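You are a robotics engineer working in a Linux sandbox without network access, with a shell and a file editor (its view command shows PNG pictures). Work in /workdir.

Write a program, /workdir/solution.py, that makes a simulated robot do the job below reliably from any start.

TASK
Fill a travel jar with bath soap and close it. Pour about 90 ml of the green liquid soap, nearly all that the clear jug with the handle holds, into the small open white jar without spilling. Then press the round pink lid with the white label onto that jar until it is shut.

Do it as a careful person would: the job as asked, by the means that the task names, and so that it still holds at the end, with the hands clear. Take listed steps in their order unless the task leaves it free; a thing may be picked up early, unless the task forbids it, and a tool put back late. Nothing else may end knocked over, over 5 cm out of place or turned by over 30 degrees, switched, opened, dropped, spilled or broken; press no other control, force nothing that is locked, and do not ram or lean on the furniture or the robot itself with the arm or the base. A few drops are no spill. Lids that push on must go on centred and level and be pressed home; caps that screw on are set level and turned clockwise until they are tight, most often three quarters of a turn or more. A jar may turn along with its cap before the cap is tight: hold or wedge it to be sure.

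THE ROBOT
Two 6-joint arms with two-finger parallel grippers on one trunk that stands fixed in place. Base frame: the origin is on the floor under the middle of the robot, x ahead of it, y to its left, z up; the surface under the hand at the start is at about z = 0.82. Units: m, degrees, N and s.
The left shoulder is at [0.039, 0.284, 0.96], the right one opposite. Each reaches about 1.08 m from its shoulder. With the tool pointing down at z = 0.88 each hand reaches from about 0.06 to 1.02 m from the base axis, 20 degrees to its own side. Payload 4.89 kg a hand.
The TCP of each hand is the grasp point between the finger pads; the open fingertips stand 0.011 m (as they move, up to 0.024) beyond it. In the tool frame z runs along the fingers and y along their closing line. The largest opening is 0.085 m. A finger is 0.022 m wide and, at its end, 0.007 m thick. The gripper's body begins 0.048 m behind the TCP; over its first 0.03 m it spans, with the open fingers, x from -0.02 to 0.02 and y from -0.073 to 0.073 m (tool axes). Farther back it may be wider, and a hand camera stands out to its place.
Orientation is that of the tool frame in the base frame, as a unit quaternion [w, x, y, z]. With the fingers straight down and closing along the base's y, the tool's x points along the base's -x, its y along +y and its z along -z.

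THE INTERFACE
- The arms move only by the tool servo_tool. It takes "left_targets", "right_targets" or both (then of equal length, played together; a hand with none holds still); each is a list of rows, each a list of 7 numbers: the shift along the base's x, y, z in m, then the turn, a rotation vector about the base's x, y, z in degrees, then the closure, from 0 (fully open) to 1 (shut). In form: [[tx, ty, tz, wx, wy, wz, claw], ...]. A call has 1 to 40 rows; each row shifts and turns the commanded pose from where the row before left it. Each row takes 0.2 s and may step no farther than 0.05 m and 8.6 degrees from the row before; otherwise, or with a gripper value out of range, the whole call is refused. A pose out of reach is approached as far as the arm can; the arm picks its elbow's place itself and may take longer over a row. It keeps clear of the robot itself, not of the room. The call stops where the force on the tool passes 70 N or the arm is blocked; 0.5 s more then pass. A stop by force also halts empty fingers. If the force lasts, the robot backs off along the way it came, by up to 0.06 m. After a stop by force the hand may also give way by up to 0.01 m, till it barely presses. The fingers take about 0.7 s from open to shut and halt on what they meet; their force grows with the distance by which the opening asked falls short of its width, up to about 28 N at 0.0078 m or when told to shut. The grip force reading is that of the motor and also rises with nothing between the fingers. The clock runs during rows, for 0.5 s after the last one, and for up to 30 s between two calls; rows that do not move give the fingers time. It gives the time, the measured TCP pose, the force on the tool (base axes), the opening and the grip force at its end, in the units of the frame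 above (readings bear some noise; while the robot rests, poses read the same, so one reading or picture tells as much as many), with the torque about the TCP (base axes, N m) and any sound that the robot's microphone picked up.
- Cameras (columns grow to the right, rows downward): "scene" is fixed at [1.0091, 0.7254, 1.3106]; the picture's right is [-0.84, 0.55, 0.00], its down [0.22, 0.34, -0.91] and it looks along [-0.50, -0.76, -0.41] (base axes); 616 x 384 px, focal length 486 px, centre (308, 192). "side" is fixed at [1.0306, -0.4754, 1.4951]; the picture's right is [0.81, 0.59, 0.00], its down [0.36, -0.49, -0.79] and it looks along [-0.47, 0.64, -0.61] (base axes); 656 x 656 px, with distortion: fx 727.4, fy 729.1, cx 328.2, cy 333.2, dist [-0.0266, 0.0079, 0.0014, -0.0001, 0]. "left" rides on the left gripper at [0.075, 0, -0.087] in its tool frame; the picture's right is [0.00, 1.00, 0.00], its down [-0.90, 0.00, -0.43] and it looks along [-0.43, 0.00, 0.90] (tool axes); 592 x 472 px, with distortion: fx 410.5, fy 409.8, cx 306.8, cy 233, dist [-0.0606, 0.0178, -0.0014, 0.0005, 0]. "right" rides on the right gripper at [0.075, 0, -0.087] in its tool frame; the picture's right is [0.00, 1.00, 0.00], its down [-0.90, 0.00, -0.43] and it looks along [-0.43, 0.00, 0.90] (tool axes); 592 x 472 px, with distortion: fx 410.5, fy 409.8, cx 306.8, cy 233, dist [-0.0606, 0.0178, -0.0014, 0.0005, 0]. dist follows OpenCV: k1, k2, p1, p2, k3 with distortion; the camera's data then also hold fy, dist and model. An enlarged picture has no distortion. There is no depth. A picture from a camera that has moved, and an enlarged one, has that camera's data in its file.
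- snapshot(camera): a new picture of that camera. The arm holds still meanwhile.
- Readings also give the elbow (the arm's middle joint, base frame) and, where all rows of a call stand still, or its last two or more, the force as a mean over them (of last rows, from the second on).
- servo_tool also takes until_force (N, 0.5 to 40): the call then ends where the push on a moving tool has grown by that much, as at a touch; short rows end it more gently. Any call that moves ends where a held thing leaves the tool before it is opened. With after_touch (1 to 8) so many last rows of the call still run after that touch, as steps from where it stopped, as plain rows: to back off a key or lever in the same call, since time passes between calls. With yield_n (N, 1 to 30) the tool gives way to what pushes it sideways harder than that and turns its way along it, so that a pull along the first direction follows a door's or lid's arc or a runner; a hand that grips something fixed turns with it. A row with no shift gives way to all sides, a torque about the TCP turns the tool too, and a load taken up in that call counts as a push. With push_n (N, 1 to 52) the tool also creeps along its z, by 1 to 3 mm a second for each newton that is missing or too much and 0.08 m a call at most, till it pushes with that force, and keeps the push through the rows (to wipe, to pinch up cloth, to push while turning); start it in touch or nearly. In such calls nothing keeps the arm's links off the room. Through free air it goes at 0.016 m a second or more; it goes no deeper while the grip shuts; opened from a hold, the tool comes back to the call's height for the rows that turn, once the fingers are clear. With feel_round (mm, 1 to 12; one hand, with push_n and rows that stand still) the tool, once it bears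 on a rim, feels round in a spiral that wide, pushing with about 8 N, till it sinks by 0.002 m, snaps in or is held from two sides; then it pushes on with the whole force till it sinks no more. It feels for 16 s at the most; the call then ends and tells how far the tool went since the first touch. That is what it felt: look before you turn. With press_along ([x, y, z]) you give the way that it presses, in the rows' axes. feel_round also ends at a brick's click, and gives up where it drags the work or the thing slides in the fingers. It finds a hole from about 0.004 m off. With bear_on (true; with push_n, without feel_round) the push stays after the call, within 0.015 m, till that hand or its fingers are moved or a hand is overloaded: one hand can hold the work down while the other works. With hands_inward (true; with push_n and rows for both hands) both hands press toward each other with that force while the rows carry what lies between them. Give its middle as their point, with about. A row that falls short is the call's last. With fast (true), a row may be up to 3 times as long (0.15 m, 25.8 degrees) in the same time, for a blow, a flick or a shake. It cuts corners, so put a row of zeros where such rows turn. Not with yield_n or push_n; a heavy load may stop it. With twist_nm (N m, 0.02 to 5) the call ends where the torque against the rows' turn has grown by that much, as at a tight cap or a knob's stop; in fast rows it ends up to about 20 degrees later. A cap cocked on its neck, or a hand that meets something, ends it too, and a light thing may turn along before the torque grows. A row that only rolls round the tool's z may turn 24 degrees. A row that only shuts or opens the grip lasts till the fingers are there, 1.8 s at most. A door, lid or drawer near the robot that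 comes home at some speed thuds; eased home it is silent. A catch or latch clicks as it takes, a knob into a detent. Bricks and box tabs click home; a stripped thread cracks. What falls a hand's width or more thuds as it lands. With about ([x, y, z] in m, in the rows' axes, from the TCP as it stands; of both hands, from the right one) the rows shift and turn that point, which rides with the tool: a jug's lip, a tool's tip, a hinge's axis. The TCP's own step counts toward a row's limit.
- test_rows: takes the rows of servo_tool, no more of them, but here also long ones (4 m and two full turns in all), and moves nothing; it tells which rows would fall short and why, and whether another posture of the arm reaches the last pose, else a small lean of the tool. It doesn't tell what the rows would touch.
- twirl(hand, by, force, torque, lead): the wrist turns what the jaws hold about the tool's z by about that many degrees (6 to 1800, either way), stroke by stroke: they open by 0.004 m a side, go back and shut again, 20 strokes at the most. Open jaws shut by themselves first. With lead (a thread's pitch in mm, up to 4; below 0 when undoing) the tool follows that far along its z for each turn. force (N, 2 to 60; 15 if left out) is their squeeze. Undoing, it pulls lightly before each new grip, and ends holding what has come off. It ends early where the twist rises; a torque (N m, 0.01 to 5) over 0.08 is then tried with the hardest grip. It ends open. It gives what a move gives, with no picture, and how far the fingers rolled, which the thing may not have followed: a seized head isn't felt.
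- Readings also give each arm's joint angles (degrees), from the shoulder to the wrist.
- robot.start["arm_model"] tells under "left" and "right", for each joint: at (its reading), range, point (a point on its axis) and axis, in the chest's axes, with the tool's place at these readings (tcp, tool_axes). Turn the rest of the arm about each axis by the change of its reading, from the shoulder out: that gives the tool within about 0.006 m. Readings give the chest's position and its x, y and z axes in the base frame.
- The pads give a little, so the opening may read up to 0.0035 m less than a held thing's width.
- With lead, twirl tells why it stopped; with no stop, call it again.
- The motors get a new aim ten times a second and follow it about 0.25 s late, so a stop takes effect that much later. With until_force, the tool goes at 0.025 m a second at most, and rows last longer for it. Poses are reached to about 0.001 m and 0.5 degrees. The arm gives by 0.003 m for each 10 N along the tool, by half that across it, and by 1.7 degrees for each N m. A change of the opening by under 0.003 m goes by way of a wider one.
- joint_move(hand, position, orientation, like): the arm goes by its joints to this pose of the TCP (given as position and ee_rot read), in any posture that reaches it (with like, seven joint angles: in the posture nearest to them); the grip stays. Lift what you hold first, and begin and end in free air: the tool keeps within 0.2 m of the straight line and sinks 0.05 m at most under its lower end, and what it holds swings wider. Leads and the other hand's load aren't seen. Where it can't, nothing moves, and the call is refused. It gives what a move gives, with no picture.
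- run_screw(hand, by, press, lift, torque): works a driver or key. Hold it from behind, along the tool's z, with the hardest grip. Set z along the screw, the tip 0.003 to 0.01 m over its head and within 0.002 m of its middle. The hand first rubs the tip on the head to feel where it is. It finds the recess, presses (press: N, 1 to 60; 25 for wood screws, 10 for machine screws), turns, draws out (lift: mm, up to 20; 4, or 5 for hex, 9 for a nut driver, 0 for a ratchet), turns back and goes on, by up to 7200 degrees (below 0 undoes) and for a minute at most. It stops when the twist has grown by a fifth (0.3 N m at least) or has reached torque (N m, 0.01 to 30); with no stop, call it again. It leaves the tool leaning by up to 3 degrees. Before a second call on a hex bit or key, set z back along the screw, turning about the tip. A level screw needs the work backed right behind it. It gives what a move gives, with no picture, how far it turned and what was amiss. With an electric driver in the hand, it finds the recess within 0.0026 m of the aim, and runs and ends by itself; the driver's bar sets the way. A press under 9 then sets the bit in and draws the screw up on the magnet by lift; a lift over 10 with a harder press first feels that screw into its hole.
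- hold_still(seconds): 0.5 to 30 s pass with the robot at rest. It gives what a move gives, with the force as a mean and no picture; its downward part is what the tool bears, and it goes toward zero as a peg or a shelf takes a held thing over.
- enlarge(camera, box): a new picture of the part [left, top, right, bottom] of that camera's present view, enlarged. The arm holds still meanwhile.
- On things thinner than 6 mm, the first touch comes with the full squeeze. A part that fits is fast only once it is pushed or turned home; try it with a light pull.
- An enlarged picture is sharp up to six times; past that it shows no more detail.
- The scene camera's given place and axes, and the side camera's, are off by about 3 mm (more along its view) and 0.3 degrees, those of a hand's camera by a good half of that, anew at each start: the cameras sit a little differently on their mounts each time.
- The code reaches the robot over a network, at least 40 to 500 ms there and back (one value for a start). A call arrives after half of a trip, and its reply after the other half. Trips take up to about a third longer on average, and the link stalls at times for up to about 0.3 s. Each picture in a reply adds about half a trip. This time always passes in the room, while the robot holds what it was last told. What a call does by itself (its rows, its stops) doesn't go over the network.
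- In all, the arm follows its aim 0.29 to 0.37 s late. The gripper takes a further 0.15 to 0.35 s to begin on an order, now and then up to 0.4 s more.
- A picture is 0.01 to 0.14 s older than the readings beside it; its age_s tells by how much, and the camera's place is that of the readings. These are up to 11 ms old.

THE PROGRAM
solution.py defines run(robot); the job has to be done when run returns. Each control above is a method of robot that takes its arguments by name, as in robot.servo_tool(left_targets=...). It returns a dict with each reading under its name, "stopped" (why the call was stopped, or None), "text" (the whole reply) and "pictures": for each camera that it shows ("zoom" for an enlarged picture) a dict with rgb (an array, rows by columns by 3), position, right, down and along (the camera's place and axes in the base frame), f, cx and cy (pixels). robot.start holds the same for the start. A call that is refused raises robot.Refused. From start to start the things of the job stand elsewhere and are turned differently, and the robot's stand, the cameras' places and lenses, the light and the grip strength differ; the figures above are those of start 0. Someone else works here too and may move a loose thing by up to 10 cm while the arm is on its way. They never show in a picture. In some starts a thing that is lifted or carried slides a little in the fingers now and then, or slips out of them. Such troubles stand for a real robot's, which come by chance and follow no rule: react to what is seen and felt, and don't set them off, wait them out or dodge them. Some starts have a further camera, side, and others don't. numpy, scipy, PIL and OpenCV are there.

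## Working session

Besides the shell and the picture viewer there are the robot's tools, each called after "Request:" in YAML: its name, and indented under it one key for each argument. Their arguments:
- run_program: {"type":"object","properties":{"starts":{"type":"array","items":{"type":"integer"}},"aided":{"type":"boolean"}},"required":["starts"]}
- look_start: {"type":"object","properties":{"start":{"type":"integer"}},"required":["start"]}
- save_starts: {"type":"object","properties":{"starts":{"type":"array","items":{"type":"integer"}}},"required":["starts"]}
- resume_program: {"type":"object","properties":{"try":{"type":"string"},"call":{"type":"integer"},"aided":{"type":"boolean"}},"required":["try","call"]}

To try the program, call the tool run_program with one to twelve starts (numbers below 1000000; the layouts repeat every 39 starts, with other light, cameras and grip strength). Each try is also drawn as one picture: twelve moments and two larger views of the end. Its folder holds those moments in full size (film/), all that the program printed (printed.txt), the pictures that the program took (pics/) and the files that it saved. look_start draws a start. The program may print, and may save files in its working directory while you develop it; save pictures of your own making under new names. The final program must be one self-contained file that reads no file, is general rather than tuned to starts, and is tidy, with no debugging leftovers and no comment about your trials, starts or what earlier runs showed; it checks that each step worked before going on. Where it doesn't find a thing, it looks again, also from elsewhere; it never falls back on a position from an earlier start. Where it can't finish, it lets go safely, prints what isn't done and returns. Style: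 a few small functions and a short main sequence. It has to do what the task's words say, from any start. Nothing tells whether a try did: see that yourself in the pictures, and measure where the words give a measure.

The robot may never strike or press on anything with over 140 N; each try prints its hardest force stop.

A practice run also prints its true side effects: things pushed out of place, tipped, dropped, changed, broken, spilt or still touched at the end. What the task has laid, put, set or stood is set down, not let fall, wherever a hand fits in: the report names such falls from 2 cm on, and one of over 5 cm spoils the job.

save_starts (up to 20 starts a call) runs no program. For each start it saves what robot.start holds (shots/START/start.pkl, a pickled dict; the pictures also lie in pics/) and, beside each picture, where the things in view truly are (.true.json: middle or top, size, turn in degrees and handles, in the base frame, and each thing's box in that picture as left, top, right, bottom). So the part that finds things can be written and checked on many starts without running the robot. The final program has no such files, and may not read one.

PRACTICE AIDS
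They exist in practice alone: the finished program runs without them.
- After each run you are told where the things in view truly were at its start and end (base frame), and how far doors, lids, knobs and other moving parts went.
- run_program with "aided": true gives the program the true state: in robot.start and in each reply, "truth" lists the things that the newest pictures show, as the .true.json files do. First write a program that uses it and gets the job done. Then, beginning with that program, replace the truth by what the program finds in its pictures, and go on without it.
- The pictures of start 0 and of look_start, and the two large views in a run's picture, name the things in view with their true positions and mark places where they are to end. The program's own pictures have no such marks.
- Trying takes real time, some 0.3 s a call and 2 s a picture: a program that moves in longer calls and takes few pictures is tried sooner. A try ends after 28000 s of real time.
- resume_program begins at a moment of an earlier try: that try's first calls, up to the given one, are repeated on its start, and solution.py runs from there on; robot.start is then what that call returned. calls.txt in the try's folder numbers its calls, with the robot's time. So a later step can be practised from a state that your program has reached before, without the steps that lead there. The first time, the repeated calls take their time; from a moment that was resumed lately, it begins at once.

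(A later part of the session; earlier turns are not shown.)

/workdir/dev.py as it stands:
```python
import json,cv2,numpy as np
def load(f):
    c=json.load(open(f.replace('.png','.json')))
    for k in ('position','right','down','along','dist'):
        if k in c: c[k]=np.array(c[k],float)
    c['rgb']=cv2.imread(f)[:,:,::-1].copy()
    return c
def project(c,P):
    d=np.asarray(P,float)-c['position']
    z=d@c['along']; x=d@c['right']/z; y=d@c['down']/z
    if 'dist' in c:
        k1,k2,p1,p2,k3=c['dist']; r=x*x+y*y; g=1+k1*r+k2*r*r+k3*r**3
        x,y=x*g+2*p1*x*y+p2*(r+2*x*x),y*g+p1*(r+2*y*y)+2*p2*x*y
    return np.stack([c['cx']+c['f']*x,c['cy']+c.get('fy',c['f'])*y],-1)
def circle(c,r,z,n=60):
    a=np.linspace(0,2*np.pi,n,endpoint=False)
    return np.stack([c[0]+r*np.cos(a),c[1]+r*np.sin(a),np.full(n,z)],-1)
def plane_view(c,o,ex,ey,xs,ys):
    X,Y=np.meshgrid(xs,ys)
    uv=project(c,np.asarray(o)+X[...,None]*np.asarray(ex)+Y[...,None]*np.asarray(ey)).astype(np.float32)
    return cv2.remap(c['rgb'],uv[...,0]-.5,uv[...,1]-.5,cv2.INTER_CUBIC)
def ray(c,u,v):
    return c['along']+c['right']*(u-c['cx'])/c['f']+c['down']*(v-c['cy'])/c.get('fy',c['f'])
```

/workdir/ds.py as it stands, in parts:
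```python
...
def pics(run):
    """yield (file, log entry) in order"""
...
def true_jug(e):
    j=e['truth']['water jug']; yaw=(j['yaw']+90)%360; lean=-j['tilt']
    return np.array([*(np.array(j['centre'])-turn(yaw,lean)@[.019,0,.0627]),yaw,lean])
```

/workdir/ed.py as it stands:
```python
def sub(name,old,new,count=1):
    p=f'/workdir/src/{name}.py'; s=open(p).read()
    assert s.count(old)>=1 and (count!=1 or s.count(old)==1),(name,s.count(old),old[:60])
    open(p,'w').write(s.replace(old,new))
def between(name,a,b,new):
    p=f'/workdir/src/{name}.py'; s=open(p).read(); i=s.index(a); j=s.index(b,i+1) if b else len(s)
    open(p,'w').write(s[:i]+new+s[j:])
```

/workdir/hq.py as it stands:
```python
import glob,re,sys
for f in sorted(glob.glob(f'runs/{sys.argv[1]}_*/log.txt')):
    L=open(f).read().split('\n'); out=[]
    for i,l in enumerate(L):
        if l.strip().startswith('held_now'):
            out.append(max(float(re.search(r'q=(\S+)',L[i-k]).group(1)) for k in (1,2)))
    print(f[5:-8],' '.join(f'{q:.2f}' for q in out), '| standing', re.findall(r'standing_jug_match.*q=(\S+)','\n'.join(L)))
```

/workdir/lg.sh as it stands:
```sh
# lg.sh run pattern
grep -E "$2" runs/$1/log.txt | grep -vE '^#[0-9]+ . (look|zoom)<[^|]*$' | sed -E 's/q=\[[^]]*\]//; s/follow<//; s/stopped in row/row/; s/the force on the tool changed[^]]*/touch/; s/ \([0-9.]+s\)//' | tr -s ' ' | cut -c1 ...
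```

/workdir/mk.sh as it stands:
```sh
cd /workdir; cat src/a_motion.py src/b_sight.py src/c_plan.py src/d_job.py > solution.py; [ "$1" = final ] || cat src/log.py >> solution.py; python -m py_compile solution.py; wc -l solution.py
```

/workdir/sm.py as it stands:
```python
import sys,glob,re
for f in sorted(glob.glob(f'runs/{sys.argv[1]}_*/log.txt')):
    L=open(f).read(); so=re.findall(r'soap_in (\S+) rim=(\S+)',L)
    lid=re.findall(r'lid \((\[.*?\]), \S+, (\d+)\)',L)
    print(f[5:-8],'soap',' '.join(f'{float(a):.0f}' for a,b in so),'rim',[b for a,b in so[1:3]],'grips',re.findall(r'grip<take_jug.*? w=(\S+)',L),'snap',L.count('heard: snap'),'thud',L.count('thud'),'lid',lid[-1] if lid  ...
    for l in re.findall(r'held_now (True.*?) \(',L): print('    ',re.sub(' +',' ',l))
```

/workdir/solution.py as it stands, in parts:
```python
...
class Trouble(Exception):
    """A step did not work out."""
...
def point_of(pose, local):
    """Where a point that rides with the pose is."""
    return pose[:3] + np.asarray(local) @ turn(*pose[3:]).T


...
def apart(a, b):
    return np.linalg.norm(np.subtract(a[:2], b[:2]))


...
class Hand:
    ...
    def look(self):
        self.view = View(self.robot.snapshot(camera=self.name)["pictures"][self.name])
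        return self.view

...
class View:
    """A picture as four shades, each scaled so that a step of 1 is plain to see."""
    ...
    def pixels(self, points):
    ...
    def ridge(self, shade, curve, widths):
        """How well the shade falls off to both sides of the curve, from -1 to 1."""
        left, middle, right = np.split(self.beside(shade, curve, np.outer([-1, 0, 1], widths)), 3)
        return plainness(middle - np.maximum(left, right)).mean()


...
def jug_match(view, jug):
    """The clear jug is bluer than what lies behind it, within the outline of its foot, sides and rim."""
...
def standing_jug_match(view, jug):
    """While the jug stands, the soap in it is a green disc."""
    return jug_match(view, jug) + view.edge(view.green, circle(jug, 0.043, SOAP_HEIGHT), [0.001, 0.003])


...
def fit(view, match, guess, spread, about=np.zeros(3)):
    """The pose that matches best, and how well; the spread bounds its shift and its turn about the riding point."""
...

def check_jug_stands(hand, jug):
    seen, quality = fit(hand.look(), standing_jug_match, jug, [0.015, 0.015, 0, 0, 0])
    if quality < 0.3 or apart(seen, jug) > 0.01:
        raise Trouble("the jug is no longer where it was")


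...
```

```bash
cd /workdir && python sm.py 020; python hq.py 020; for s in 56 20 11 25; do sh lg.sh 020_start$s 'handle_match|standing_jug|look<check' 200; echo; done
```

```text
020_start11 soap 0 0 0 0 0 0 0 36 58 70 78 83 85 88 92 rim ['0.55', '0.55'] grips ['0.0058'] snap 1 thud 0 lid ('[0.684, 0.049, 0.868]', '0')
020_start20 soap 0 0 0 0 0 0 0 31 54 68 77 82 85 89 92 rim ['0.69', '0.66'] grips ['0.0056'] snap 1 thud 0 lid ('[0.692, -0.053, 0.868]', '0')
020_start25 soap 0 0 0 0 0 0 0 37 58 72 79 83 85 88 92 rim ['0.72', '0.75'] grips ['0.0056'] snap 1 thud 0 lid ('[0.691, -0.073, 0.868]', '0')
020_start56 soap 0 0 0 0 0 0 0 0 38 57 69 77 82 86 91 rim ['0.66', '0.71'] grips ['0.0057'] snap 1 thud 0 lid ('[0.641, 0.151, 0.868]', '0')
020_start11 0.51 0.51 0.55 0.54 0.55 0.54 0.52 0.50 0.49 0.49 0.49 0.48 | standing ['0.19', '0.89', '0.64']
020_start20 0.50 0.54 0.53 0.53 0.56 0.56 0.54 0.53 0.55 0.55 0.53 0.52 | standing ['0.16', '0.66', '0.51', '0.66', '0.49']
020_start25 0.60 0.67 0.64 0.64 0.62 0.62 0.61 0.58 0.57 0.56 0.56 0.55 | standing ['0.17', '0.90', '0.63']
020_start56 0.61 0.64 0.59 0.58 0.59 0.57 0.53 0.52 0.53 0.51 0.51 0.50 | standing ['0.27', '0.67', '0.54']
 fit handle_match [ 0.6452 0.366 0.82 25.7173 0. ] q=0.97
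 fit standing_jug_match [ 0.6205 0.3862 0.82 25.7173 0. ] q=0.27
 fit handle_match [ 0.6452 0.3658 0.82 25.727 0. ] q=0.97
 fit standing_jug_match [ 0.6497 0.3622 0.82 25.727 0. ] q=0.67
 fit standing_jug_match [ 0.6451 0.3619 0.82 25.727 0. ] q=0.54

 fit handle_match [ 0.6099 0.2437 0.82 252.9054 0. ] q=0.90
 fit standing_jug_match [ 0.6243 0.2253 0.82 252.9054 0. ] q=0.16
 fit handle_match [ 0.61 0.2438 0.82 252.8777 0. ] q=0.89
 fit standing_jug_match [ 0.6122 0.2467 0.82 252.8777 0. ] q=0.66
 fit standing_jug_match [ 0.606 0.2337 0.82 252.8777 0. ] q=0.51
 fit handle_match [ 0.6098 0.2438 0.82 253.0473 0. ] q=0.88
 fit standing_jug_match [ 0.6121 0.2466 0.82 253.0473 0. ] q=0.66
 fit standing_jug_match [ 0.6063 0.2345 0.82 253.0473 0. ] q=0.49

 fit handle_match [ 0.6119 0.3802 0.82 151.7821 0. ] q=0.93
 fit standing_jug_match [ 0.6066 0.3577 0.82 151.7821 0. ] q=0.19
 fit handle_match [ 0.6119 0.3803 0.82 151.7474 0. ] q=0.92
 fit standing_jug_match [ 0.6139 0.3801 0.82 151.7474 0. ] q=0.89
 fit standing_jug_match [ 0.6145 0.3796 0.82 151.7474 0. ] q=0.64

 fit handle_match [ 0.6359 0.1552 0.82 131.5297 0. ] q=0.93
 fit standing_jug_match [ 0.6114 0.1518 0.82 131.5297 0. ] q=0.17
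 fit handle_match [ 0.6359 0.1554 0.82 131.5155 0. ] q=0.93
 fit standing_jug_match [ 0.6369 0.1552 0.82 131.5155 0. ] q=0.90
 fit standing_jug_match [ 0.6377 0.1546 0.82 131.5155 0. ] q=0.63
```

```bash
cd /workdir && cat ds.py | head -40; ls runs/020_start20/pics | head -70 | grep png | tr '\n' ' '; python - <<'E'
import json
P=json.load(open('/workdir/runs/020_start20/piclog.json'))
for i,p in enumerate(P):
    if 'check' in p['tag']: print(i,p['n'],p['cam'],p['tag'],p['pos'])
E
```

```text
import json,glob,os,numpy as np
from dev import load
from scipy.spatial.transform import Rotation
def pics(run):
    """yield (file, log entry) in order"""
    L=json.load(open(run+'/piclog.json')); F=sorted(glob.glob(run+'/pics/*.png')); out=[]
    used=set()
    for e in L:
        for f in F:
            if f in used or not f.endswith('_'+e['cam']+'.png'): continue
            j=f.replace('.png','.json')
            if not os.path.exists(j): continue
            if np.allclose(json.load(open(j))['position'],e['pos'],atol=3e-4): used.add(f); out.append((f,e)); break
    return out
def hand_of(e,h):
    p,(w,x,y,z),o=e['hands'][h]; return np.array(p),Rotation.from_quat([x,y,z,w]).as_matrix()*[1,-1,-1],o
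def turn(yaw,lean=0): return Rotation.from_euler("ZY",[yaw,lean],degrees=True).as_matrix()
def true_jug(e):
    j=e['truth']['water jug']; yaw=(j['yaw']+90)%360; lean=-j['tilt']
    return np.array([*(np.array(j['centre'])-turn(yaw,lean)@[.019,0,.0627]),yaw,lean])
000_left.png 000_right.png 000_scene.png 000_side.png 003_right.png 004_zoom.png 008_left.png 009_zoom.png 013_left.png 014_zoom.png 015_zoom.png 019_left.png 024_right.png 025_zoom.png 029_left.png 030_zoom.png 034_left.png 035_zoom.png 036_zoom.png 041_left.png 044_left.png 049_right.png 050_zoom.png 054_left.png 055_zoom.png 059_left.png 060_zoom.png 061_zoom.png 065_left.png 068_left.png 076_right.png 077_zoom.png 078_zoom.png 079_zoom.png 081_zoom.png 11 16 left look<check_jug_stands<take_jug [0.5771, 0.034, 1.0589]
19 34 left look<check_jug_stands<take_jug [0.557, 0.0656, 1.053]
20 36 left look<check_jug_stands<take_jug [0.5634, 0.0923, 0.972]
28 53 left look<check_jug_stands<take_jug [0.555, 0.0684, 1.0586]
29 55 left look<check_jug_stands<take_jug [0.5641, 0.0919, 0.9706]
```

```bash
cd /workdir && sh mk.sh final >/dev/null && cat > t19.py <<'E'
import numpy as np,cv2,glob,ds
from dev import load
import solution as S
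ims=[]
for run in sorted(glob.glob('runs/020_*')):
    P=[(f,e) for f,e in ds.pics(run) if 'check' in e['tag']]
    f,e=P[-1]; pic=load(f); v=S.View(pic); jug=ds.true_jug(e); jug[2]=.82
    im=np.ascontiguousarray(pic['rgb'][...,::-1]).copy()
    seen,q=S.fit(v,S.standing_jug_match,jug,[.015,.015,0,0,0])
    print(run,S.jug_match(v,jug),S.standing_jug_match(v,jug),'best',(seen-jug)[:2].round(4),S.jug_match(v,seen),q)
    for pose,c in((jug,(0,0,255)),):
        for cv in (S.circle(pose,.043,S.SOAP_HEIGHT),S.circle(pose,.0436,0),S.circle(pose,.0523,.125)):
            for u,w in v.pixels(cv).T[::3]: cv2.circle(im,(int(u),int(w)),1,c,-1)
    ims.append(im)
cv2.imwrite('pics/grasp.png',np.vstack([np.hstack(ims[:2]),np.hstack(ims[2:])]))
E
python t19.py
```

```text
runs/020_start11 0.090788044 0.4190505 best [ 0.0034 -0.0007] 0.15666398 0.6421897411346436
runs/020_start20 0.108188786 0.3703421 best [-0.0022 -0.0096] 0.030756045 0.4860745072364807
runs/020_start25 0.116797335 0.5196577 best [-0.001 -0.002] 0.15676294 0.6241583228111267
runs/020_start56 -0.012416736 0.4521977 best [-0.0019 -0.0008] -0.014538225 0.5362738966941833
```

View /workdir/pics/grasp.png

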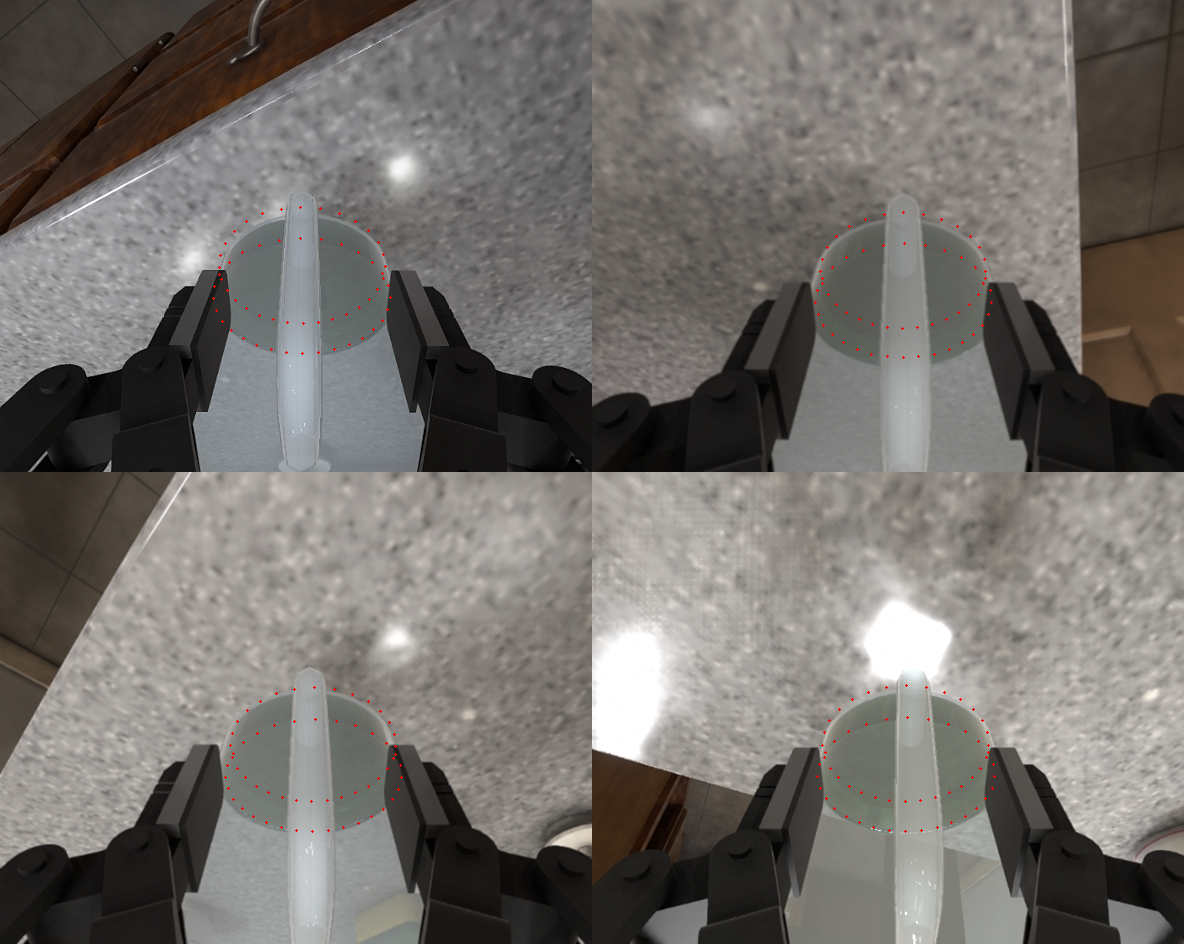

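```bash
cd /workdir && cat > t20.py <<'E'
import numpy as np,cv2,glob,ds,sys
from dev import load
import solution as S
BACK=np.linspace([0.087,0,0.09],[0.087,0,0.05],12)
def m(v,j): return v.ridge(v.blue,S.point_of(j,BACK),[0.007,0.009])
for run in sorted(glob.glob('runs/020_*')+glob.glob('runs/018_*')+glob.glob('runs/015_*')):
    P=[(f,e) for f,e in ds.pics(run) if ('check' in e['tag'] and e['pos'][2]<1.0) or 'hold_for' in e['tag']]
    if not P: print(run,'none'); continue
    f,e=P[0]; v=S.View(load(f)); jug=ds.true_jug(e)
    if 'check' in e['tag']: jug[2]=.82
    seen,q=S.fit(v,m,jug,[0,0,0,3,0])
    off=[S.fit(v,m,np.array([*S.point_of(jug,[0,d,0]),*jug[3:]]),[0,0,0,3,0])[1] for d in(-.03,-.014,.014,.03)]
    print(run,e['tag'][:22],f'{m(v,jug):.2f} best {q:.2f} dyaw {seen[3]-jug[3]:.1f}',np.round(off,2))
E
python t20.py
```

```text
runs/015_start0 none
runs/015_start2 none
runs/015_start23 none
runs/015_start47 none
runs/015_start5 none
runs/015_start7 none
runs/018_start40 none
runs/018_start42 none
runs/018_start48 none
runs/018_start49 none
runs/018_start50 none
runs/018_start51 none
runs/018_start52 none
runs/018_start53 none
runs/018_start56 none
runs/018_start57 none
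runs/018_start58 none
runs/018_start59 none
runs/020_start11 look<check_jug_stands< 0.66 best 0.71 dyaw -0.4 [-0.06 -0.29 -0.19 -0.  ]
runs/020_start20 look<check_jug_stands< 0.72 best 0.74 dyaw 0.4 [-0.07 -0.26 -0.24 -0.15]
runs/020_start25 look<check_jug_stands< 0.33 best 0.68 dyaw 2.3 [ 0.03 -0.3  -0.11 -0.02]
runs/020_start56 look<check_jug_stands< 0.51 best 0.55 dyaw -0.6 [-0.08 -0.1   0.01 -0.06]
```

```bash
cd /workdir && python - <<'E'
import json,collections
for r in ('018_start40','015_start0','014_start0'):
    print(collections.Counter(p['tag'] for p in json.load(open(f'runs/{r}/piclog.json'))))
E
sed -i "s/'hold_for' in e\['tag'\]/e['tag'].startswith('look<check_hold') or e['tag'].startswith('look<carry') or e['tag'].startswith('look<fill_jar')/; s/if 'check' in e\['tag'\]: jug/if 'check_jug' in e['tag']: jug/; s/'check' in e\['tag'\] and/'check_jug' in e['tag'] and/" t20.py; python t20.py
```

```text
Counter({'zoom<pour<fill_jar': 12, 'look<carry<fill_jar': 5, 'start': 4, 'zoom<spot<search': 4, 'look<search<find': 2, 'zoom<spot<approach': 2, 'zoom<fill_jar': 2, 'look<approach<find_handle': 1, 'zoom<find_handle<fill_jar': 1, 'look<take_jug<fill_jar': 1, 'look<carry<take_places': 1, 'look<approach<fill_jar': 1, 'look<search<shut_jar': 1, 'look<close_in<pick_up': 1, 'look<close_in<shut_jar': 1, 'look<press_lid<shut_jar': 1})
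Counter({'look<carry<fill_jar': 9, 'zoom<pour<fill_jar': 9, 'zoom<spot<survey': 8, 'look<survey<fill_jar': 6, 'start': 4, 'zoom<spot<approach': 4, 'look<approach<find_handle': 3, 'zoom<find_handle<fill_jar': 3, 'look<take_jug<fill_jar': 3, 'zoom<fill_jar': 2, 'look<carry<take_places': 1, 'look<approach<fill_jar': 1, 'look<survey<shut_jar': 1, 'look<close_in<pick_up': 1, 'look<close_in<shut_jar': 1, 'look<press_lid<shut_jar': 1})
runs/015_start0 look<carry<fill_jar 0.02 best 0.07 dyaw 1.8 [ 0.23  0.16  0.21 -0.27]
runs/015_start2 look<carry<fill_jar 0.51 best 0.60 dyaw 0.8 [-0.12  0.09 -0.26 -0.2 ]
runs/015_start23 look<carry<fill_jar 0.45 best 0.49 dyaw 0.4 [-0.11 -0.2  -0.12 -0.23]
runs/015_start47 look<carry<fill_jar 0.50 best 0.52 dyaw -0.4 [-0.02 -0.22  0.1  -0.31]
runs/015_start5 look<carry<fill_jar 0.42 best 0.46 dyaw 0.9 [-0.13 -0.09 -0.1   0.01]
runs/015_start7 look<carry<fill_jar 0.52 best 0.58 dyaw 1.2 [ 0.04 -0.13  0.01 -0.02]
runs/018_start40 look<carry<fill_jar 0.24 best 0.34 dyaw -2.0 [-0.02 -0.11  0.03 -0.03]
runs/018_start42 look<carry<fill_jar 0.41 best 0.43 dyaw 0.3 [-0.   -0.06  0.    0.  ]
runs/018_start48 look<carry<fill_jar 0.50 best 0.54 dyaw -0.7 [ 0.   -0.1   0.06 -0.04]
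runs/018_start49 look<carry<fill_jar 0.44 best 0.46 dyaw 0.4 [-0.06  0.06 -0.03  0.08]
runs/018_start50 look<carry<fill_jar -0.04 best 0.10 dyaw 1.7 [ 0.03 -0.15 -0.05  0.43]
runs/018_start51 look<carry<fill_jar 0.47 best 0.58 dyaw 1.8 [ 0.02 -0.09  0.   -0.15]
runs/018_start52 look<carry<fill_jar 0.35 best 0.36 dyaw 0.1 [-0.09 -0.11 -0.07 -0.06]
runs/018_start53 look<carry<fill_jar 0.02 best 0.02 dyaw 0.0 [-0.02  0.28  0.05 -0.33]
runs/018_start56 look<carry<fill_jar 0.32 best 0.33 dyaw 0.3 [-0.09  0.14 -0.06 -0.23]
runs/018_start57 look<carry<fill_jar 0.13 best 0.18 dyaw -0.5 [-0.05  0.12  0.16 -0.1 ]
runs/018_start58 look<carry<fill_jar 0.53 best 0.56 dyaw 0.4 [-0.04 -0.12 -0.08 -0.11]
runs/018_start59 look<carry<fill_jar 0.35 best 0.43 dyaw 0.8 [-0.01  0.04 -0.19 -0.11]
runs/020_start11 look<check_jug_stands< 0.66 best 0.71 dyaw -0.4 [-0.06 -0.29 -0.19 -0.  ]
runs/020_start20 look<check_jug_stands< 0.72 best 0.74 dyaw 0.4 [-0.07 -0.26 -0.24 -0.15]
runs/020_start25 look<check_jug_stands< 0.33 best 0.68 dyaw 2.3 [ 0.03 -0.3  -0.11 -0.02]
runs/020_start56 look<check_jug_stands< 0.51 best 0.55 dyaw -0.6 [-0.08 -0.1   0.01 -0.06]Traceback (most recent call last):
  File "<stdin>", line 3, in <module>
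FileNotFoundError: [Errno 2] No such file or directory: 'runs/014_start0/piclog.json'
```

```bash
cd /workdir && cat > t21.py <<'E'
import numpy as np,glob,ds,sys
from dev import load
import solution as S
for run in sorted(glob.glob('runs/020_*')):
    for f,e in [(f,e) for f,e in ds.pics(run) if ('check_jug' in e['tag'] and e['pos'][2]<1.0)]:
        v=S.View(load(f)); jug=ds.true_jug(e); jug[2]=.82
        def ok(j,l=0.018):
            seen,q=S.fit(v,S.standing_jug_match,j,[1.5*l,1.5*l,0,0,0]); return q>=0.3 and S.apart(seen,j)<=l,q,S.apart(seen,j)
        print(run,ok(jug),[sum(ok(jug+[d*np.cos(a),d*np.sin(a),0,0,0])[0] for a in np.arange(12)*np.pi/6) for d in (0.003,0.03,0.05,0.08)])
E
python t21.py
```

```text
runs/020_start11 (np.True_, np.float64(0.6423102617263794), np.float64(0.0034272092384953702)) [np.int64(12), np.int64(0), np.int64(0), np.int64(0)]
runs/020_start20 (np.True_, np.float64(0.5110782384872437), np.float64(0.01072619657923717)) [np.int64(12), np.int64(0), np.int64(0), np.int64(0)]
runs/020_start20 (np.True_, np.float64(0.4852670431137085), np.float64(0.012665962205916323)) [np.int64(12), np.int64(1), np.int64(0), np.int64(1)]
runs/020_start25 (np.True_, np.float64(0.6239572167396545), np.float64(0.0032958130589610625)) [np.int64(12), np.int64(1), np.int64(0), np.int64(0)]
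runs/020_start56 (np.True_, np.float64(0.5362562537193298), np.float64(0.002016307779611641)) [np.int64(12), np.int64(0), np.int64(0), np.int64(0)]
```

```bash
cd /workdir && cat > e2.py <<'E'
from ed import *
between('d_job','def check_jug_stands','        raise Trouble("the jug is no longer','''def check_jug_stands(hand, jug, leeway):
    seen, quality = fit(hand.look(), standing_jug_match, jug, [1.5 * leeway, 1.5 * leeway, 0, 0, 0])
    if quality < 0.3 or apart(seen, jug) > leeway:
''')
sub('d_job','''    check_jug_stands(hand, jug)
    for''','''    check_jug_stands(hand, jug, 0.01)
    for''')
sub('d_job','''        check_jug_stands(hand, jug)
''','''        check_jug_stands(hand, jug, 0.02)
''')
E
python e2.py && sh mk.sh final && python chk.py; grep -nE "truth|open\(|log\b|start [0-9]" solution.py; sed -n '/^def plan_flip/,/^def search/p' solution.py | tail -8
```

```text
794 solution.py
unused top ['run']
once top ['CAMERA_LEAN', 'JAR_R', 'FINGERTIP', 'REACH', 'CARRY_TILT', 'WRIST_ASIDE', 'TOLERANCE_ML', 'LABEL_R', 'JAR_DEPTH', 'WRIST_AHEAD', 'LID_ON_JAR', 'SHOULDER']
unused methods []
unused methods []
unused methods []
85 functions; longest [(24, 'fill_jar'), (18, 'shut_jar'), (18, 'pour'), (15, 'turn_lid_over'), (14, 'take_jug')]
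186:        red, green, blue = cv2.split(np.log(cv2.GaussianBlur(np.float32(picture["rgb"]), (0, 0), 0.7) + 10))
        if (room_beside(jug, lane) > 0.1 and min(apart(point, jar) for point in lane) > 0.12
                and hand.reaches(grasp, raised(on_edge, 0.1)) and hand.forearm_end(grasp)[2] > COUNTER + 0.09):
            return hand, grasp, on_edge
    return None

# ---------------------------------------------------------------- finding and handling things

def search(hands, *things):
```

```bash
cd /workdir && echo >> src/c_plan.py && sh mk.sh final && grep -n -B3 '^# ------' solution.py | cut -c1-80; cp -r src old/src_021
```

```text
795 solution.py
41-    """A step did not work out."""
42-
43-
44:# ---------------------------------------------------------------- poses and 
--
175-        return View(self.robot.enlarge(camera=self.name, box=box.tolist())["
176-
177-
178:# ---------------------------------------------------------------- seeing
--
353-    return np.pi * JAR_INNER_R ** 2 * (JAR_DEPTH - depths[green.argmax()]) *
354-
355-
356:# ---------------------------------------------------------------- planning
--
441-    return None
442-
443-
444:# ---------------------------------------------------------------- finding a
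--
543-    raise Trouble(f"the {thing.name} is out of reach")
544-
545-
546:# ---------------------------------------------------------------- pouring
--
671-    return home
672-
673-
674:# ---------------------------------------------------------------- shutting
--
753-    close_in(hand, SHUT_JAR, hand.taken_at[JAR], jug)
754-
755-
756:# ---------------------------------------------------------------- the job
```

Request:
run_program:
  starts: [27,28,29,30,31,32,33,34,35,36,37,38]

```text
start 27: the program ran to its end; ended at 165 s after 87 calls; force stops 0; side effects: none; picture: runs/021_start27/film.png
truly, at the start (base frame, m): water jug middle [0.647, 0.011, 0.883], turned 132.0 degrees; face cream jar middle [0.675, -0.137, 0.845], turned -170.0 degrees; lid middle [0.7, -0.23, 0.825], turned 0.0 degrees
truly, at the end (base frame, m): water jug middle [0.649, 0.011, 0.883], turned 132.0 degrees; face cream jar middle [0.675, -0.138, 0.845], turned -170.0 degrees; hand towel middle [0.33, -0.716, 1.06], its own corners [[0.519, -0.705, 0.871], [0.143, -0.711, 0.874], [0.145, -0.735, 0.902], [0.504, -0.732, 0.905]], 5% lying open; lid middle [0.675, -0.138, 0.868], turned 0.0 degrees
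truly, parts that move: hair dryer switch slides from 0 (shut) to 12 (open) mm: -0 at the start, -0 to -0 on the way, -0 at the end; curling iron clamp turns from 0 (shut) to 18 (open) degrees: -0 at the start, -0 to -0 on the way, -0 at the end; jewelry cleaner start key slides from 0 (shut) to 2 (open) mm: -0 at the start, -0 to -0 on the way, -0 at the end; hair drawer slides from 0 (shut) to 370 (open) mm: 0 at the start, 0 to 0 on the way, 0 at the end; makeup drawer slides from 0 (shut) to 370 (open) mm: 0 at the start, 0 to 0 on the way, 0 at the end; jewelry cleaner lid turns from 0 (shut) to 105 (open) degrees: -0 at the start, -0 to -0 on the way, -0 at the end; curling iron switch slides from 0 (shut) to 12 (open) mm: 0 at the start, 0 to 0 on the way, 0 at the end
The jar holds about 91 ml.
The jar is filled and shut.

start 28: the program ran to its end; ended at 168 s after 89 calls; force stops 0; side effects: none; picture: runs/021_start28/film.png
truly, at the start (base frame, m): water jug middle [0.71, 0.212, 0.883], turned 7.0 degrees; face cream jar middle [0.779, -0.022, 0.845], turned -2.0 degrees; lid middle [0.75, -0.18, 0.825], turned 0.0 degrees
truly, at the end (base frame, m): water jug middle [0.712, 0.211, 0.883], turned 7.0 degrees; face cream jar middle [0.78, -0.022, 0.845], turned -2.0 degrees; hand towel middle [0.38, -0.666, 1.06], its own corners [[0.569, -0.655, 0.871], [0.193, -0.661, 0.874], [0.195, -0.685, 0.902], [0.554, -0.682, 0.905]], 5% lying open
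truly, parts that move: hair dryer switch slides from 0 (shut) to 12 (open) mm: -0 at the start, -0 to -0 on the way, -0 at the end; makeup drawer slides from 0 (shut) to 370 (open) mm: 0 at the start, 0 to 0 on the way, 0 at the end; curling iron clamp turns from 0 (shut) to 18 (open) degrees: -0 at the start, -0 to -0 on the way, -0 at the end; jewelry cleaner start key slides from 0 (shut) to 2 (open) mm: -0 at the start, -0 to -0 on the way, -0 at the end; jewelry cleaner lid turns from 0 (shut) to 105 (open) degrees: -0 at the start, -0 to -0 on the way, -0 at the end; hair drawer slides from 0 (shut) to 370 (open) mm: 0 at the start, 0 to 0 on the way, 0 at the end; curling iron switch slides from 0 (shut) to 12 (open) mm: 0 at the start, 0 to 0 on the way, 0 at the end
The jar holds about 91 ml.
The jar is filled and shut.

start 29: the program ran to its end; ended at 157 s after 90 calls; force stops 0; side effects: none; picture: runs/021_start29/film.png
truly, at the start (base frame, m): water jug middle [0.647, 0.042, 0.883], turned 6.0 degrees; face cream jar middle [0.819, -0.144, 0.845], turned 86.0 degrees; hand towel middle [0.33, -0.716, 1.06], its own corners [[0.519, -0.705, 0.871], [0.143, -0.711, 0.874], [0.145, -0.735, 0.902], [0.504, -0.732, 0.905]], 5% lying open
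truly, at the end (base frame, m): water jug middle [0.644, 0.041, 0.883], turned 5.0 degrees; face cream jar middle [0.818, -0.143, 0.845], turned 86.0 degrees; hand towel middle [0.33, -0.716, 1.06], its own corners [[0.519, -0.705, 0.871], [0.143, -0.711, 0.874], [0.145, -0.735, 0.902], [0.504, -0.732, 0.905]], 5% lying open
truly, parts that move: hair dryer switch slides from 0 (shut) to 12 (open) mm: -0 at the start, -0 to -0 on the way, -0 at the end; curling iron clamp turns from 0 (shut) to 18 (open) degrees: -0 at the start, -0 to -0 on the way, -0 at the end; jewelry cleaner start key slides from 0 (shut) to 2 (open) mm: -0 at the start, -0 to -0 on the way, -0 at the end; jewelry cleaner lid turns from 0 (shut) to 105 (open) degrees: -0 at the start, -0 to -0 on the way, -0 at the end; hair drawer slides from 0 (shut) to 370 (open) mm: 0 at the start, 0 to 0 on the way, 0 at the end; curling iron switch slides from 0 (shut) to 12 (open) mm: 0 at the start, 0 to 0 on the way, 0 at the end
The jar holds about 91 ml.
The jar is filled and shut.

start 30: the program ran to its end; ended at 428 s after 232 calls; force stops 0; side effects: none; picture: runs/021_start30/film.png
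truly, at the start (base frame, m): water jug middle [0.646, 0.176, 0.883], turned -83.0 degrees; face cream jar middle [0.618, -0.027, 0.845], turned 103.0 degrees; lid middle [0.7, -0.18, 0.825], turned 0.0 degrees
truly, at the end (base frame, m): water jug middle [0.642, 0.18, 0.883], turned -83.0 degrees; face cream jar middle [0.618, -0.028, 0.845], turned 103.0 degrees; hand towel middle [0.33, -0.666, 1.06], its own corners [[0.519, -0.655, 0.871], [0.143, -0.661, 0.874], [0.145, -0.685, 0.902], [0.504, -0.682, 0.905]], 5% lying open
truly, parts that move: hair dryer switch slides from 0 (shut) to 12 (open) mm: -0 at the start, -0 to -0 on the way, -0 at the end; curling iron clamp turns from 0 (shut) to 18 (open) degrees: -0 at the start, -0 to -0 on the way, -0 at the end; makeup drawer slides from 0 (shut) to 370 (open) mm: 0 at the start, 0 to 0 on the way, 0 at the end; jewelry cleaner start key slides from 0 (shut) to 2 (open) mm: -0 at the start, -0 to -0 on the way, -0 at the end; jewelry cleaner lid turns from 0 (shut) to 105 (open) degrees: -0 at the start, -0 to -0 on the way, -0 at the end; hair drawer slides from 0 (shut) to 370 (open) mm: 0 at the start, 0 to 0 on the way, 0 at the end; curling iron switch slides from 0 (shut) to 12 (open) mm: 0 at the start, 0 to 0 on the way, 0 at the end
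Trying again, as the jug has slipped in the fingers.
Trying again, as the jug has slipped in the fingers.
The jar holds about 91 ml.
The jar is filled and shut.

start 31: the program ran to its end; ended at 219 s after 108 calls; force stops 0; side effects: none; picture: runs/021_start31/film.png
truly, at the start (base frame, m): water jug middle [0.727, 0.295, 0.883], turned -87.0 degrees; face cream jar middle [0.789, 0.088, 0.845], turned -23.0 degrees; lid middle [0.75, -0.18, 0.825], turned 0.0 degrees
truly, at the end (base frame, m): water jug middle [0.729, 0.295, 0.883], turned -85.0 degrees; face cream jar middle [0.789, 0.087, 0.845], turned -23.0 degrees; hand towel middle [0.38, -0.666, 1.06], its own corners [[0.569, -0.655, 0.871], [0.193, -0.661, 0.874], [0.195, -0.685, 0.902], [0.554, -0.682, 0.905]], 5% lying open
truly, parts that move: hair dryer switch slides from 0 (shut) to 12 (open) mm: -0 at the start, -0 to -0 on the way, -0 at the end; makeup drawer slides from 0 (shut) to 370 (open) mm: 0 at the start, 0 to 0 on the way, 0 at the end; curling iron clamp turns from 0 (shut) to 18 (open) degrees: -0 at the start, -0 to -0 on the way, -0 at the end; washcloth drawer slides from 0 (shut) to 370 (open) mm: -0 at the start, -0 to -0 on the way, -0 at the end; jewelry cleaner start key slides from 0 (shut) to 2 (open) mm: -0 at the start, -0 to -0 on the way, -0 at the end; jewelry cleaner lid turns from 0 (shut) to 105 (open) degrees: -0 at the start, -0 to -0 on the way, -0 at the end; curling iron switch slides from 0 (shut) to 12 (open) mm: 0 at the start, 0 to 0 on the way, 0 at the end; glass cleaner trigger turns from 0 (shut) to 20 (open) degrees: -0 at the start, -0 to -0 on the way, -0 at the end
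The jar holds about 85 ml.
The jar is filled and shut.

start 32: the program ran to its end; ended at 181 s after 131 calls; force stops 0; side effects: none; picture: runs/021_start32/film.png
truly, at the start (base frame, m): water jug middle [0.644, 0.285, 0.883], turned 41.0 degrees; face cream jar middle [0.64, 0.077, 0.845], turned 162.0 degrees; lid middle [0.7, -0.13, 0.825], turned 0.0 degrees
truly, at the end (base frame, m): water jug middle [0.645, 0.284, 0.883], turned 41.0 degrees; face cream jar middle [0.639, 0.077, 0.845], turned 161.0 degrees; hand towel middle [0.33, -0.616, 1.06], its own corners [[0.519, -0.605, 0.871], [0.143, -0.611, 0.874], [0.145, -0.635, 0.902], [0.504, -0.632, 0.905]], 5% lying open
truly, parts that move: hair dryer switch slides from 0 (shut) to 12 (open) mm: -0 at the start, -0 to -0 on the way, -0 at the end; curling iron clamp turns from 0 (shut) to 18 (open) degrees: -0 at the start, -0 to -0 on the way, -0 at the end; makeup drawer slides from 0 (shut) to 370 (open) mm: 0 at the start, 0 to 0 on the way, 0 at the end; jewelry cleaner start key slides from 0 (shut) to 2 (open) mm: -0 at the start, -0 to -0 on the way, -0 at the end; jewelry cleaner lid turns from 0 (shut) to 105 (open) degrees: -0 at the start, -0 to -0 on the way, -0 at the end; hair drawer slides from 0 (shut) to 370 (open) mm: 0 at the start, 0 to 0 on the way, 0 at the end; curling iron switch slides from 0 (shut) to 12 (open) mm: 0 at the start, 0 to 0 on the way, 0 at the end
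The jar holds about 98 ml.
The jar is filled and shut.

start 33: the program ran to its end; ended at 143 s after 91 calls; force stops 0; side effects: none; picture: runs/021_start33/film.png
truly, at the start (base frame, m): water jug middle [0.68, 0.311, 0.883], turned -178.0 degrees; face cream jar middle [0.796, -0.045, 0.845], turned -74.0 degrees; lid middle [0.75, -0.18, 0.825], turned 0.0 degrees
truly, at the end (base frame, m): water jug middle [0.68, 0.312, 0.883], turned -178.0 degrees; face cream jar middle [0.796, -0.045, 0.845], turned -74.0 degrees; hand towel middle [0.38, -0.666, 1.06], its own corners [[0.569, -0.655, 0.871], [0.193, -0.661, 0.874], [0.195, -0.685, 0.902], [0.554, -0.682, 0.905]], 5% lying open
truly, parts that move: hair dryer switch slides from 0 (shut) to 12 (open) mm: -0 at the start, -0 to -0 on the way, -0 at the end; makeup drawer slides from 0 (shut) to 370 (open) mm: 0 at the start, 0 to 0 on the way, 0 at the end; jewelry cleaner start key slides from 0 (shut) to 2 (open) mm: -0 at the start, -0 to -0 on the way, -0 at the end; curling iron clamp turns from 0 (shut) to 18 (open) degrees: -0 at the start, -0 to -0 on the way, -0 at the end; jewelry cleaner lid turns from 0 (shut) to 105 (open) degrees: -0 at the start, -0 to -0 on the way, -0 at the end; hair drawer slides from 0 (shut) to 370 (open) mm: 0 at the start, 0 to 0 on the way, 0 at the end; curling iron switch slides from 0 (shut) to 12 (open) mm: 0 at the start, 0 to 0 on the way, 0 at the end
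The jar holds about 93 ml.
The jar is filled and shut.

start 34: the program ran to its end; ended at 163 s after 91 calls; force stops 0; side effects: none; picture: runs/021_start34/film.png
truly, at the start (base frame, m): water jug middle [0.706, 0.27, 0.883], turned 69.0 degrees; face cream jar middle [0.656, -0.172, 0.845], turned 19.0 degrees; lid middle [0.75, -0.18, 0.825], turned 0.0 degrees; hand towel middle [0.38, -0.666, 1.06], its own corners [[0.569, -0.655, 0.871], [0.193, -0.661, 0.874], [0.195, -0.685, 0.902], [0.554, -0.682, 0.905]], 5% lying open
truly, at the end (base frame, m): water jug middle [0.706, 0.27, 0.883], turned 69.0 degrees; face cream jar middle [0.654, -0.173, 0.845], turned 19.0 degrees; hand towel middle [0.38, -0.666, 1.06], its own corners [[0.569, -0.655, 0.871], [0.193, -0.661, 0.874], [0.195, -0.685, 0.902], [0.554, -0.682, 0.905]], 5% lying open; lid middle [0.654, -0.173, 0.868], turned 0.0 degrees
truly, parts that move: hair dryer switch slides from 0 (shut) to 12 (open) mm: -0 at the start, -0 to -0 on the way, -0 at the end; makeup drawer slides from 0 (shut) to 370 (open) mm: 0 at the start, 0 to 0 on the way, 0 at the end; curling iron clamp turns from 0 (shut) to 18 (open) degrees: -0 at the start, -0 to -0 on the way, -0 at the end; jewelry cleaner start key slides from 0 (shut) to 2 (open) mm: -0 at the start, -0 to -0 on the way, -0 at the end; hair drawer slides from 0 (shut) to 370 (open) mm: 0 at the start, 0 to 0 on the way, 0 at the end; jewelry cleaner lid turns from 0 (shut) to 105 (open) degrees: -0 at the start, -0 to -0 on the way, -0 at the end; curling iron switch slides from 0 (shut) to 12 (open) mm: 0 at the start, 0 to 0 on the way, 0 at the end
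The jar holds about 92 ml.
The jar is filled and shut.

start 35: the program ran to its end; ended at 166 s after 91 calls; force stops 0; side effects: none; picture: runs/021_start35/film.png
truly, at the start (base frame, m): water jug middle [0.606, 0.38, 0.883], turned 70.0 degrees; face cream jar middle [0.675, 0.064, 0.845], turned -1.0 degrees
truly, at the end (base frame, m): water jug middle [0.608, 0.379, 0.883], turned 69.0 degrees; face cream jar middle [0.675, 0.064, 0.845], turned 0.0 degrees; hand towel middle [0.28, -0.616, 1.06], its own corners [[0.469, -0.605, 0.871], [0.093, -0.611, 0.874], [0.095, -0.635, 0.902], [0.454, -0.632, 0.905]], 5% lying open
truly, parts that move: jewelry cleaner start key slides from 0 (shut) to 2 (open) mm: -0 at the start, -0 to -0 on the way, -0 at the end; hair dryer switch slides from 0 (shut) to 12 (open) mm: -0 at the start, -0 to -0 on the way, -0 at the end; makeup drawer slides from 0 (shut) to 370 (open) mm: 0 at the start, 0 to 0 on the way, 0 at the end; curling iron clamp turns from 0 (shut) to 18 (open) degrees: -0 at the start, -0 to -0 on the way, -0 at the end; jewelry cleaner lid turns from 0 (shut) to 105 (open) degrees: -0 at the start, -0 to -0 on the way, -0 at the end; curling iron switch slides from 0 (shut) to 12 (open) mm: 0 at the start, 0 to 0 on the way, 0 at the end; hair drawer slides from 0 (shut) to 370 (open) mm: 0 at the start, 0 to 0 on the way, 0 at the end
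The jar holds about 91 ml.
The jar is filled and shut.

start 36: the program ran to its end; ended at 149 s after 94 calls; force stops 0; side effects: none; picture: runs/021_start36/film.png
truly, at the start (base frame, m): water jug middle [0.684, 0.125, 0.883], turned 152.0 degrees; face cream jar middle [0.861, -0.084, 0.845], turned -7.0 degrees; lid middle [0.75, -0.23, 0.825], turned 0.0 degrees
truly, at the end (base frame, m): water jug middle [0.683, 0.122, 0.883], turned 150.0 degrees; face cream jar middle [0.862, -0.084, 0.845], turned -7.0 degrees; hand towel middle [0.38, -0.716, 1.06], its own corners [[0.569, -0.705, 0.871], [0.193, -0.711, 0.874], [0.195, -0.735, 0.902], [0.554, -0.732, 0.905]], 5% lying open
truly, parts that move: hair dryer switch slides from 0 (shut) to 12 (open) mm: -0 at the start, -0 to -0 on the way, -0 at the end; curling iron clamp turns from 0 (shut) to 18 (open) degrees: -0 at the start, -0 to -0 on the way, -0 at the end; makeup drawer slides from 0 (shut) to 370 (open) mm: 0 at the start, 0 to 0 on the way, 0 at the end; jewelry cleaner start key slides from 0 (shut) to 2 (open) mm: -0 at the start, -0 to -0 on the way, -0 at the end; jewelry cleaner lid turns from 0 (shut) to 105 (open) degrees: -0 at the start, -0 to -0 on the way, -0 at the end; curling iron switch slides from 0 (shut) to 12 (open) mm: 0 at the start, 0 to 0 on the way, 0 at the end; hair drawer slides from 0 (shut) to 370 (open) mm: 0 at the start, 0 to 0 on the way, 0 at the end
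The jar holds about 93 ml.
The jar is filled and shut.

start 37: the program ran to its end; ended at 151 s after 97 calls; force stops 0; side effects: none; picture: runs/021_start37/film.png
truly, at the start (base frame, m): water jug middle [0.675, 0.103, 0.883], turned -154.0 degrees; face cream jar middle [0.735, -0.069, 0.845], turned -135.0 degrees; lid middle [0.7, -0.18, 0.825], turned 0.0 degrees; gold ring middle [0.89, -0.13, 0.823], turned 0.0 degrees; jewelry cleaner start key middle [0.94, -0.208, 0.87], slid to -0.0 (shut 0.0, open 0.002); silver bangle middle [0.9, -0.37, 0.824], turned 0.0 degrees
truly, at the end (base frame, m): water jug middle [0.673, 0.101, 0.883], turned -154.0 degrees; face cream jar middle [0.736, -0.069, 0.845], turned -134.0 degrees; hand towel middle [0.33, -0.666, 1.06], its own corners [[0.519, -0.655, 0.871], [0.143, -0.661, 0.874], [0.145, -0.685, 0.902], [0.504, -0.682, 0.905]], 5% lying open
truly, parts that move: jewelry cleaner start key slides from 0 (shut) to 2 (open) mm: -0 at the start, -0 to -0 on the way, -0 at the end; hair dryer switch slides from 0 (shut) to 12 (open) mm: -0 at the start, -0 to -0 on the way, -0 at the end; curling iron clamp turns from 0 (shut) to 18 (open) degrees: -0 at the start, -0 to -0 on the way, -0 at the end; jewelry cleaner lid turns from 0 (shut) to 105 (open) degrees: -0 at the start, -0 to -0 on the way, -0 at the end; hair drawer slides from 0 (shut) to 370 (open) mm: 0 at the start, 0 to 0 on the way, 0 at the end; curling iron switch slides from 0 (shut) to 12 (open) mm: 0 at the start, 0 to 0 on the way, 0 at the end; makeup drawer slides from 0 (shut) to 370 (open) mm: 0 at the start, 0 to 0 on the way, 0 at the end
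The jar holds about 92 ml.
The jar is filled and shut.

start 38: the program ran to its end; ended at 156 s after 91 calls; force stops 0; side effects: none; picture: runs/021_start38/film.png
truly, at the start (base frame, m): water jug middle [0.588, 0.264, 0.883], turned 16.0 degrees; face cream jar middle [0.681, -0.011, 0.845], turned 143.0 degrees; lid middle [0.65, -0.18, 0.825], turned 0.0 degrees
truly, at the end (base frame, m): water jug middle [0.59, 0.265, 0.883], turned 15.0 degrees; face cream jar middle [0.681, -0.011, 0.845], turned 143.0 degrees; hand towel middle [0.28, -0.666, 1.06], its own corners [[0.469, -0.655, 0.871], [0.093, -0.661, 0.874], [0.095, -0.685, 0.902], [0.454, -0.682, 0.905]], 5% lying open
truly, parts that move: jewelry cleaner start key slides from 0 (shut) to 2 (open) mm: -0 at the start, -0 to -0 on the way, -0 at the end; hair dryer switch slides from 0 (shut) to 12 (open) mm: -0 at the start, -0 to -0 on the way, -0 at the end; makeup drawer slides from 0 (shut) to 370 (open) mm: 0 at the start, 0 to 0 on the way, 0 at the end; curling iron clamp turns from 0 (shut) to 18 (open) degrees: -0 at the start, -0 to -0 on the way, -0 at the end; jewelry cleaner lid turns from 0 (shut) to 105 (open) degrees: -0 at the start, -0 to -0 on the way, -0 at the end; hair drawer slides from 0 (shut) to 370 (open) mm: 0 at the start, 0 to 0 on the way, 0 at the end; curling iron switch slides from 0 (shut) to 12 (open) mm: 0 at the start, 0 to 0 on the way, 0 at the end
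The jar holds about 91 ml.
The jar is filled and shut.
```

```bash
cd /workdir && ls runs/021_start30; tail -5 runs/calls.txt; for s in 30 31 32; do ls runs/021_start$s/pics | grep png | tr '\n' ' ' | sed 's/.png//g'; echo; done; head -20 dev.py; cat mont.py
```

```text
calls.txt
film
film.png
pics
printed.txt
solution.py
000_left 000_right 000_scene 000_side 003_right 004_zoom 009_left 010_zoom 014_left 015_zoom 016_zoom 020_left 023_left 037_right 038_zoom 042_left 043_zoom 047_left 048_zoom 049_zoom 054_left 057_left 071_right 072_zoom 076_left 077_zoom 081_left 082_zoom 083_zoom 089_left 091_left 101_right 102_zoom 103_zoom 104_zoom 106_zoom 109_zoom 111_zoom 113_zoom 115_zoom 118_zoom 120_zoom 122_zoom 126_zoom 127_zoom 129_zoom 131_zoom 133_zoom 136_zoom 138_zoom 140_zoom 142_zoom 144_zoom 147_zoom 149_zoom 151_zoom 153_zoom 155_zoom 158_zoom 160_zoom 162_zoom 164_zoom 166_zoom 168_zoom 171_zoom 173_zoom 175_zoom 177_zoom 179_zoom 182_zoom 184_zoom 186_zoom 188_zoom 190_zoom 192_zoom 195_zoom 197_zoom 199_zoom 201_zoom 203_zoom 205_zoom 207_zoom 210_zoom 212_zoom 214_zoom 216_zoom 218_zoom 220_zoom 222_zoom 225_zoom 227_zoom 230_zoom 244_right 245_zoom 246_zoom 251_right 258_right 268_right 
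000_left 000_right 000_scene 000_side 003_right 004_zoom 008_left 009_zoom 013_left 014_zoom 015_zoom 021_left 024_left 035_right 036_zoom 037_zoom 038_zoom 041_zoom 043_zoom 046_zoom 048_zoom 050_zoom 053_zoom 055_zoom 057_zoom 060_zoom 062_zoom 064_zoom 068_zoom 085_right 086_zoom 087_zoom 091_right 096_right 114_left 121_left 132_left 
000_left 000_right 000_scene 000_side 003_right 004_zoom 008_left 009_zoom 013_left 014_zoom 015_zoom 019_left 022_left 030_right 031_zoom 032_zoom 033_zoom 035_zoom 038_zoom 040_zoom 042_zoom 045_zoom 047_zoom 049_zoom 052_zoom 054_zoom 056_zoom 058_zoom 061_zoom 063_zoom 065_zoom 068_zoom 070_zoom 072_zoom 075_zoom 077_zoom 079_zoom 082_zoom 084_zoom 086_zoom 089_zoom 091_zoom 093_zoom 096_zoom 098_zoom 100_zoom 103_zoom 105_zoom 107_zoom 111_zoom 125_right 126_zoom 127_zoom 134_right 142_right 153_right 
import json,cv2,numpy as np
def load(f):
    c=json.load(open(f.replace('.png','.json')))
    for k in ('position','right','down','along','dist'):
        if k in c: c[k]=np.array(c[k],float)
    c['rgb']=cv2.imread(f)[:,:,::-1].copy()
    return c
def project(c,P):
    d=np.asarray(P,float)-c['position']
    z=d@c['along']; x=d@c['right']/z; y=d@c['down']/z
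    if 'dist' in c:
        k1,k2,p1,p2,k3=c['dist']; r=x*x+y*y; g=1+k1*r+k2*r*r+k3*r**3
        x,y=x*g+2*p1*x*y+p2*(r+2*x*x),y*g+p1*(r+2*y*y)+2*p2*x*y
    return np.stack([c['cx']+c['f']*x,c['cy']+c.get('fy',c['f'])*y],-1)
def circle(c,r,z,n=60):
    a=np.linspace(0,2*np.pi,n,endpoint=False)
    return np.stack([c[0]+r*np.cos(a),c[1]+r*np.sin(a),np.full(n,z)],-1)
def plane_view(c,o,ex,ey,xs,ys):
    X,Y=np.meshgrid(xs,ys)
    uv=project(c,np.asarray(o)+X[...,None]*np.asarray(ex)+Y[...,None]*np.asarray(ey)).astype(np.float32)
import sys,cv2,numpy as np
def mont(files,out,cols=3,w=592,labels=None):
    ims=[]
    for i,f in enumerate(files):
        im=cv2.imread(f) if isinstance(f,str) else f
        im=cv2.resize(im,(w,int(im.shape[0]*w/im.shape[1])),interpolation=cv2.INTER_AREA)
        lab=labels[i] if labels else (f[-28:] if isinstance(f,str) else str(i))
        cv2.putText(im,lab,(4,14),0,.45,(0,255,255),1)
        ims.append(im)
    h=max(i.shape[0] for i in ims)
    rows=(len(ims)+cols-1)//cols
    M=np.zeros((rows*h,cols*w,3),np.uint8)
    for k,im in enumerate(ims):
        M[k//cols*h:k//cols*h+im.shape[0],k%cols*w:k%cols*w+w]=im
    cv2.imwrite(out,M)
if __name__=='__main__':
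    mont(sys.argv[4:],sys.argv[1],int(sys.argv[2]),int(sys.argv[3]))tail: cannot open 'runs/calls.txt' for reading: No such file or directory
```

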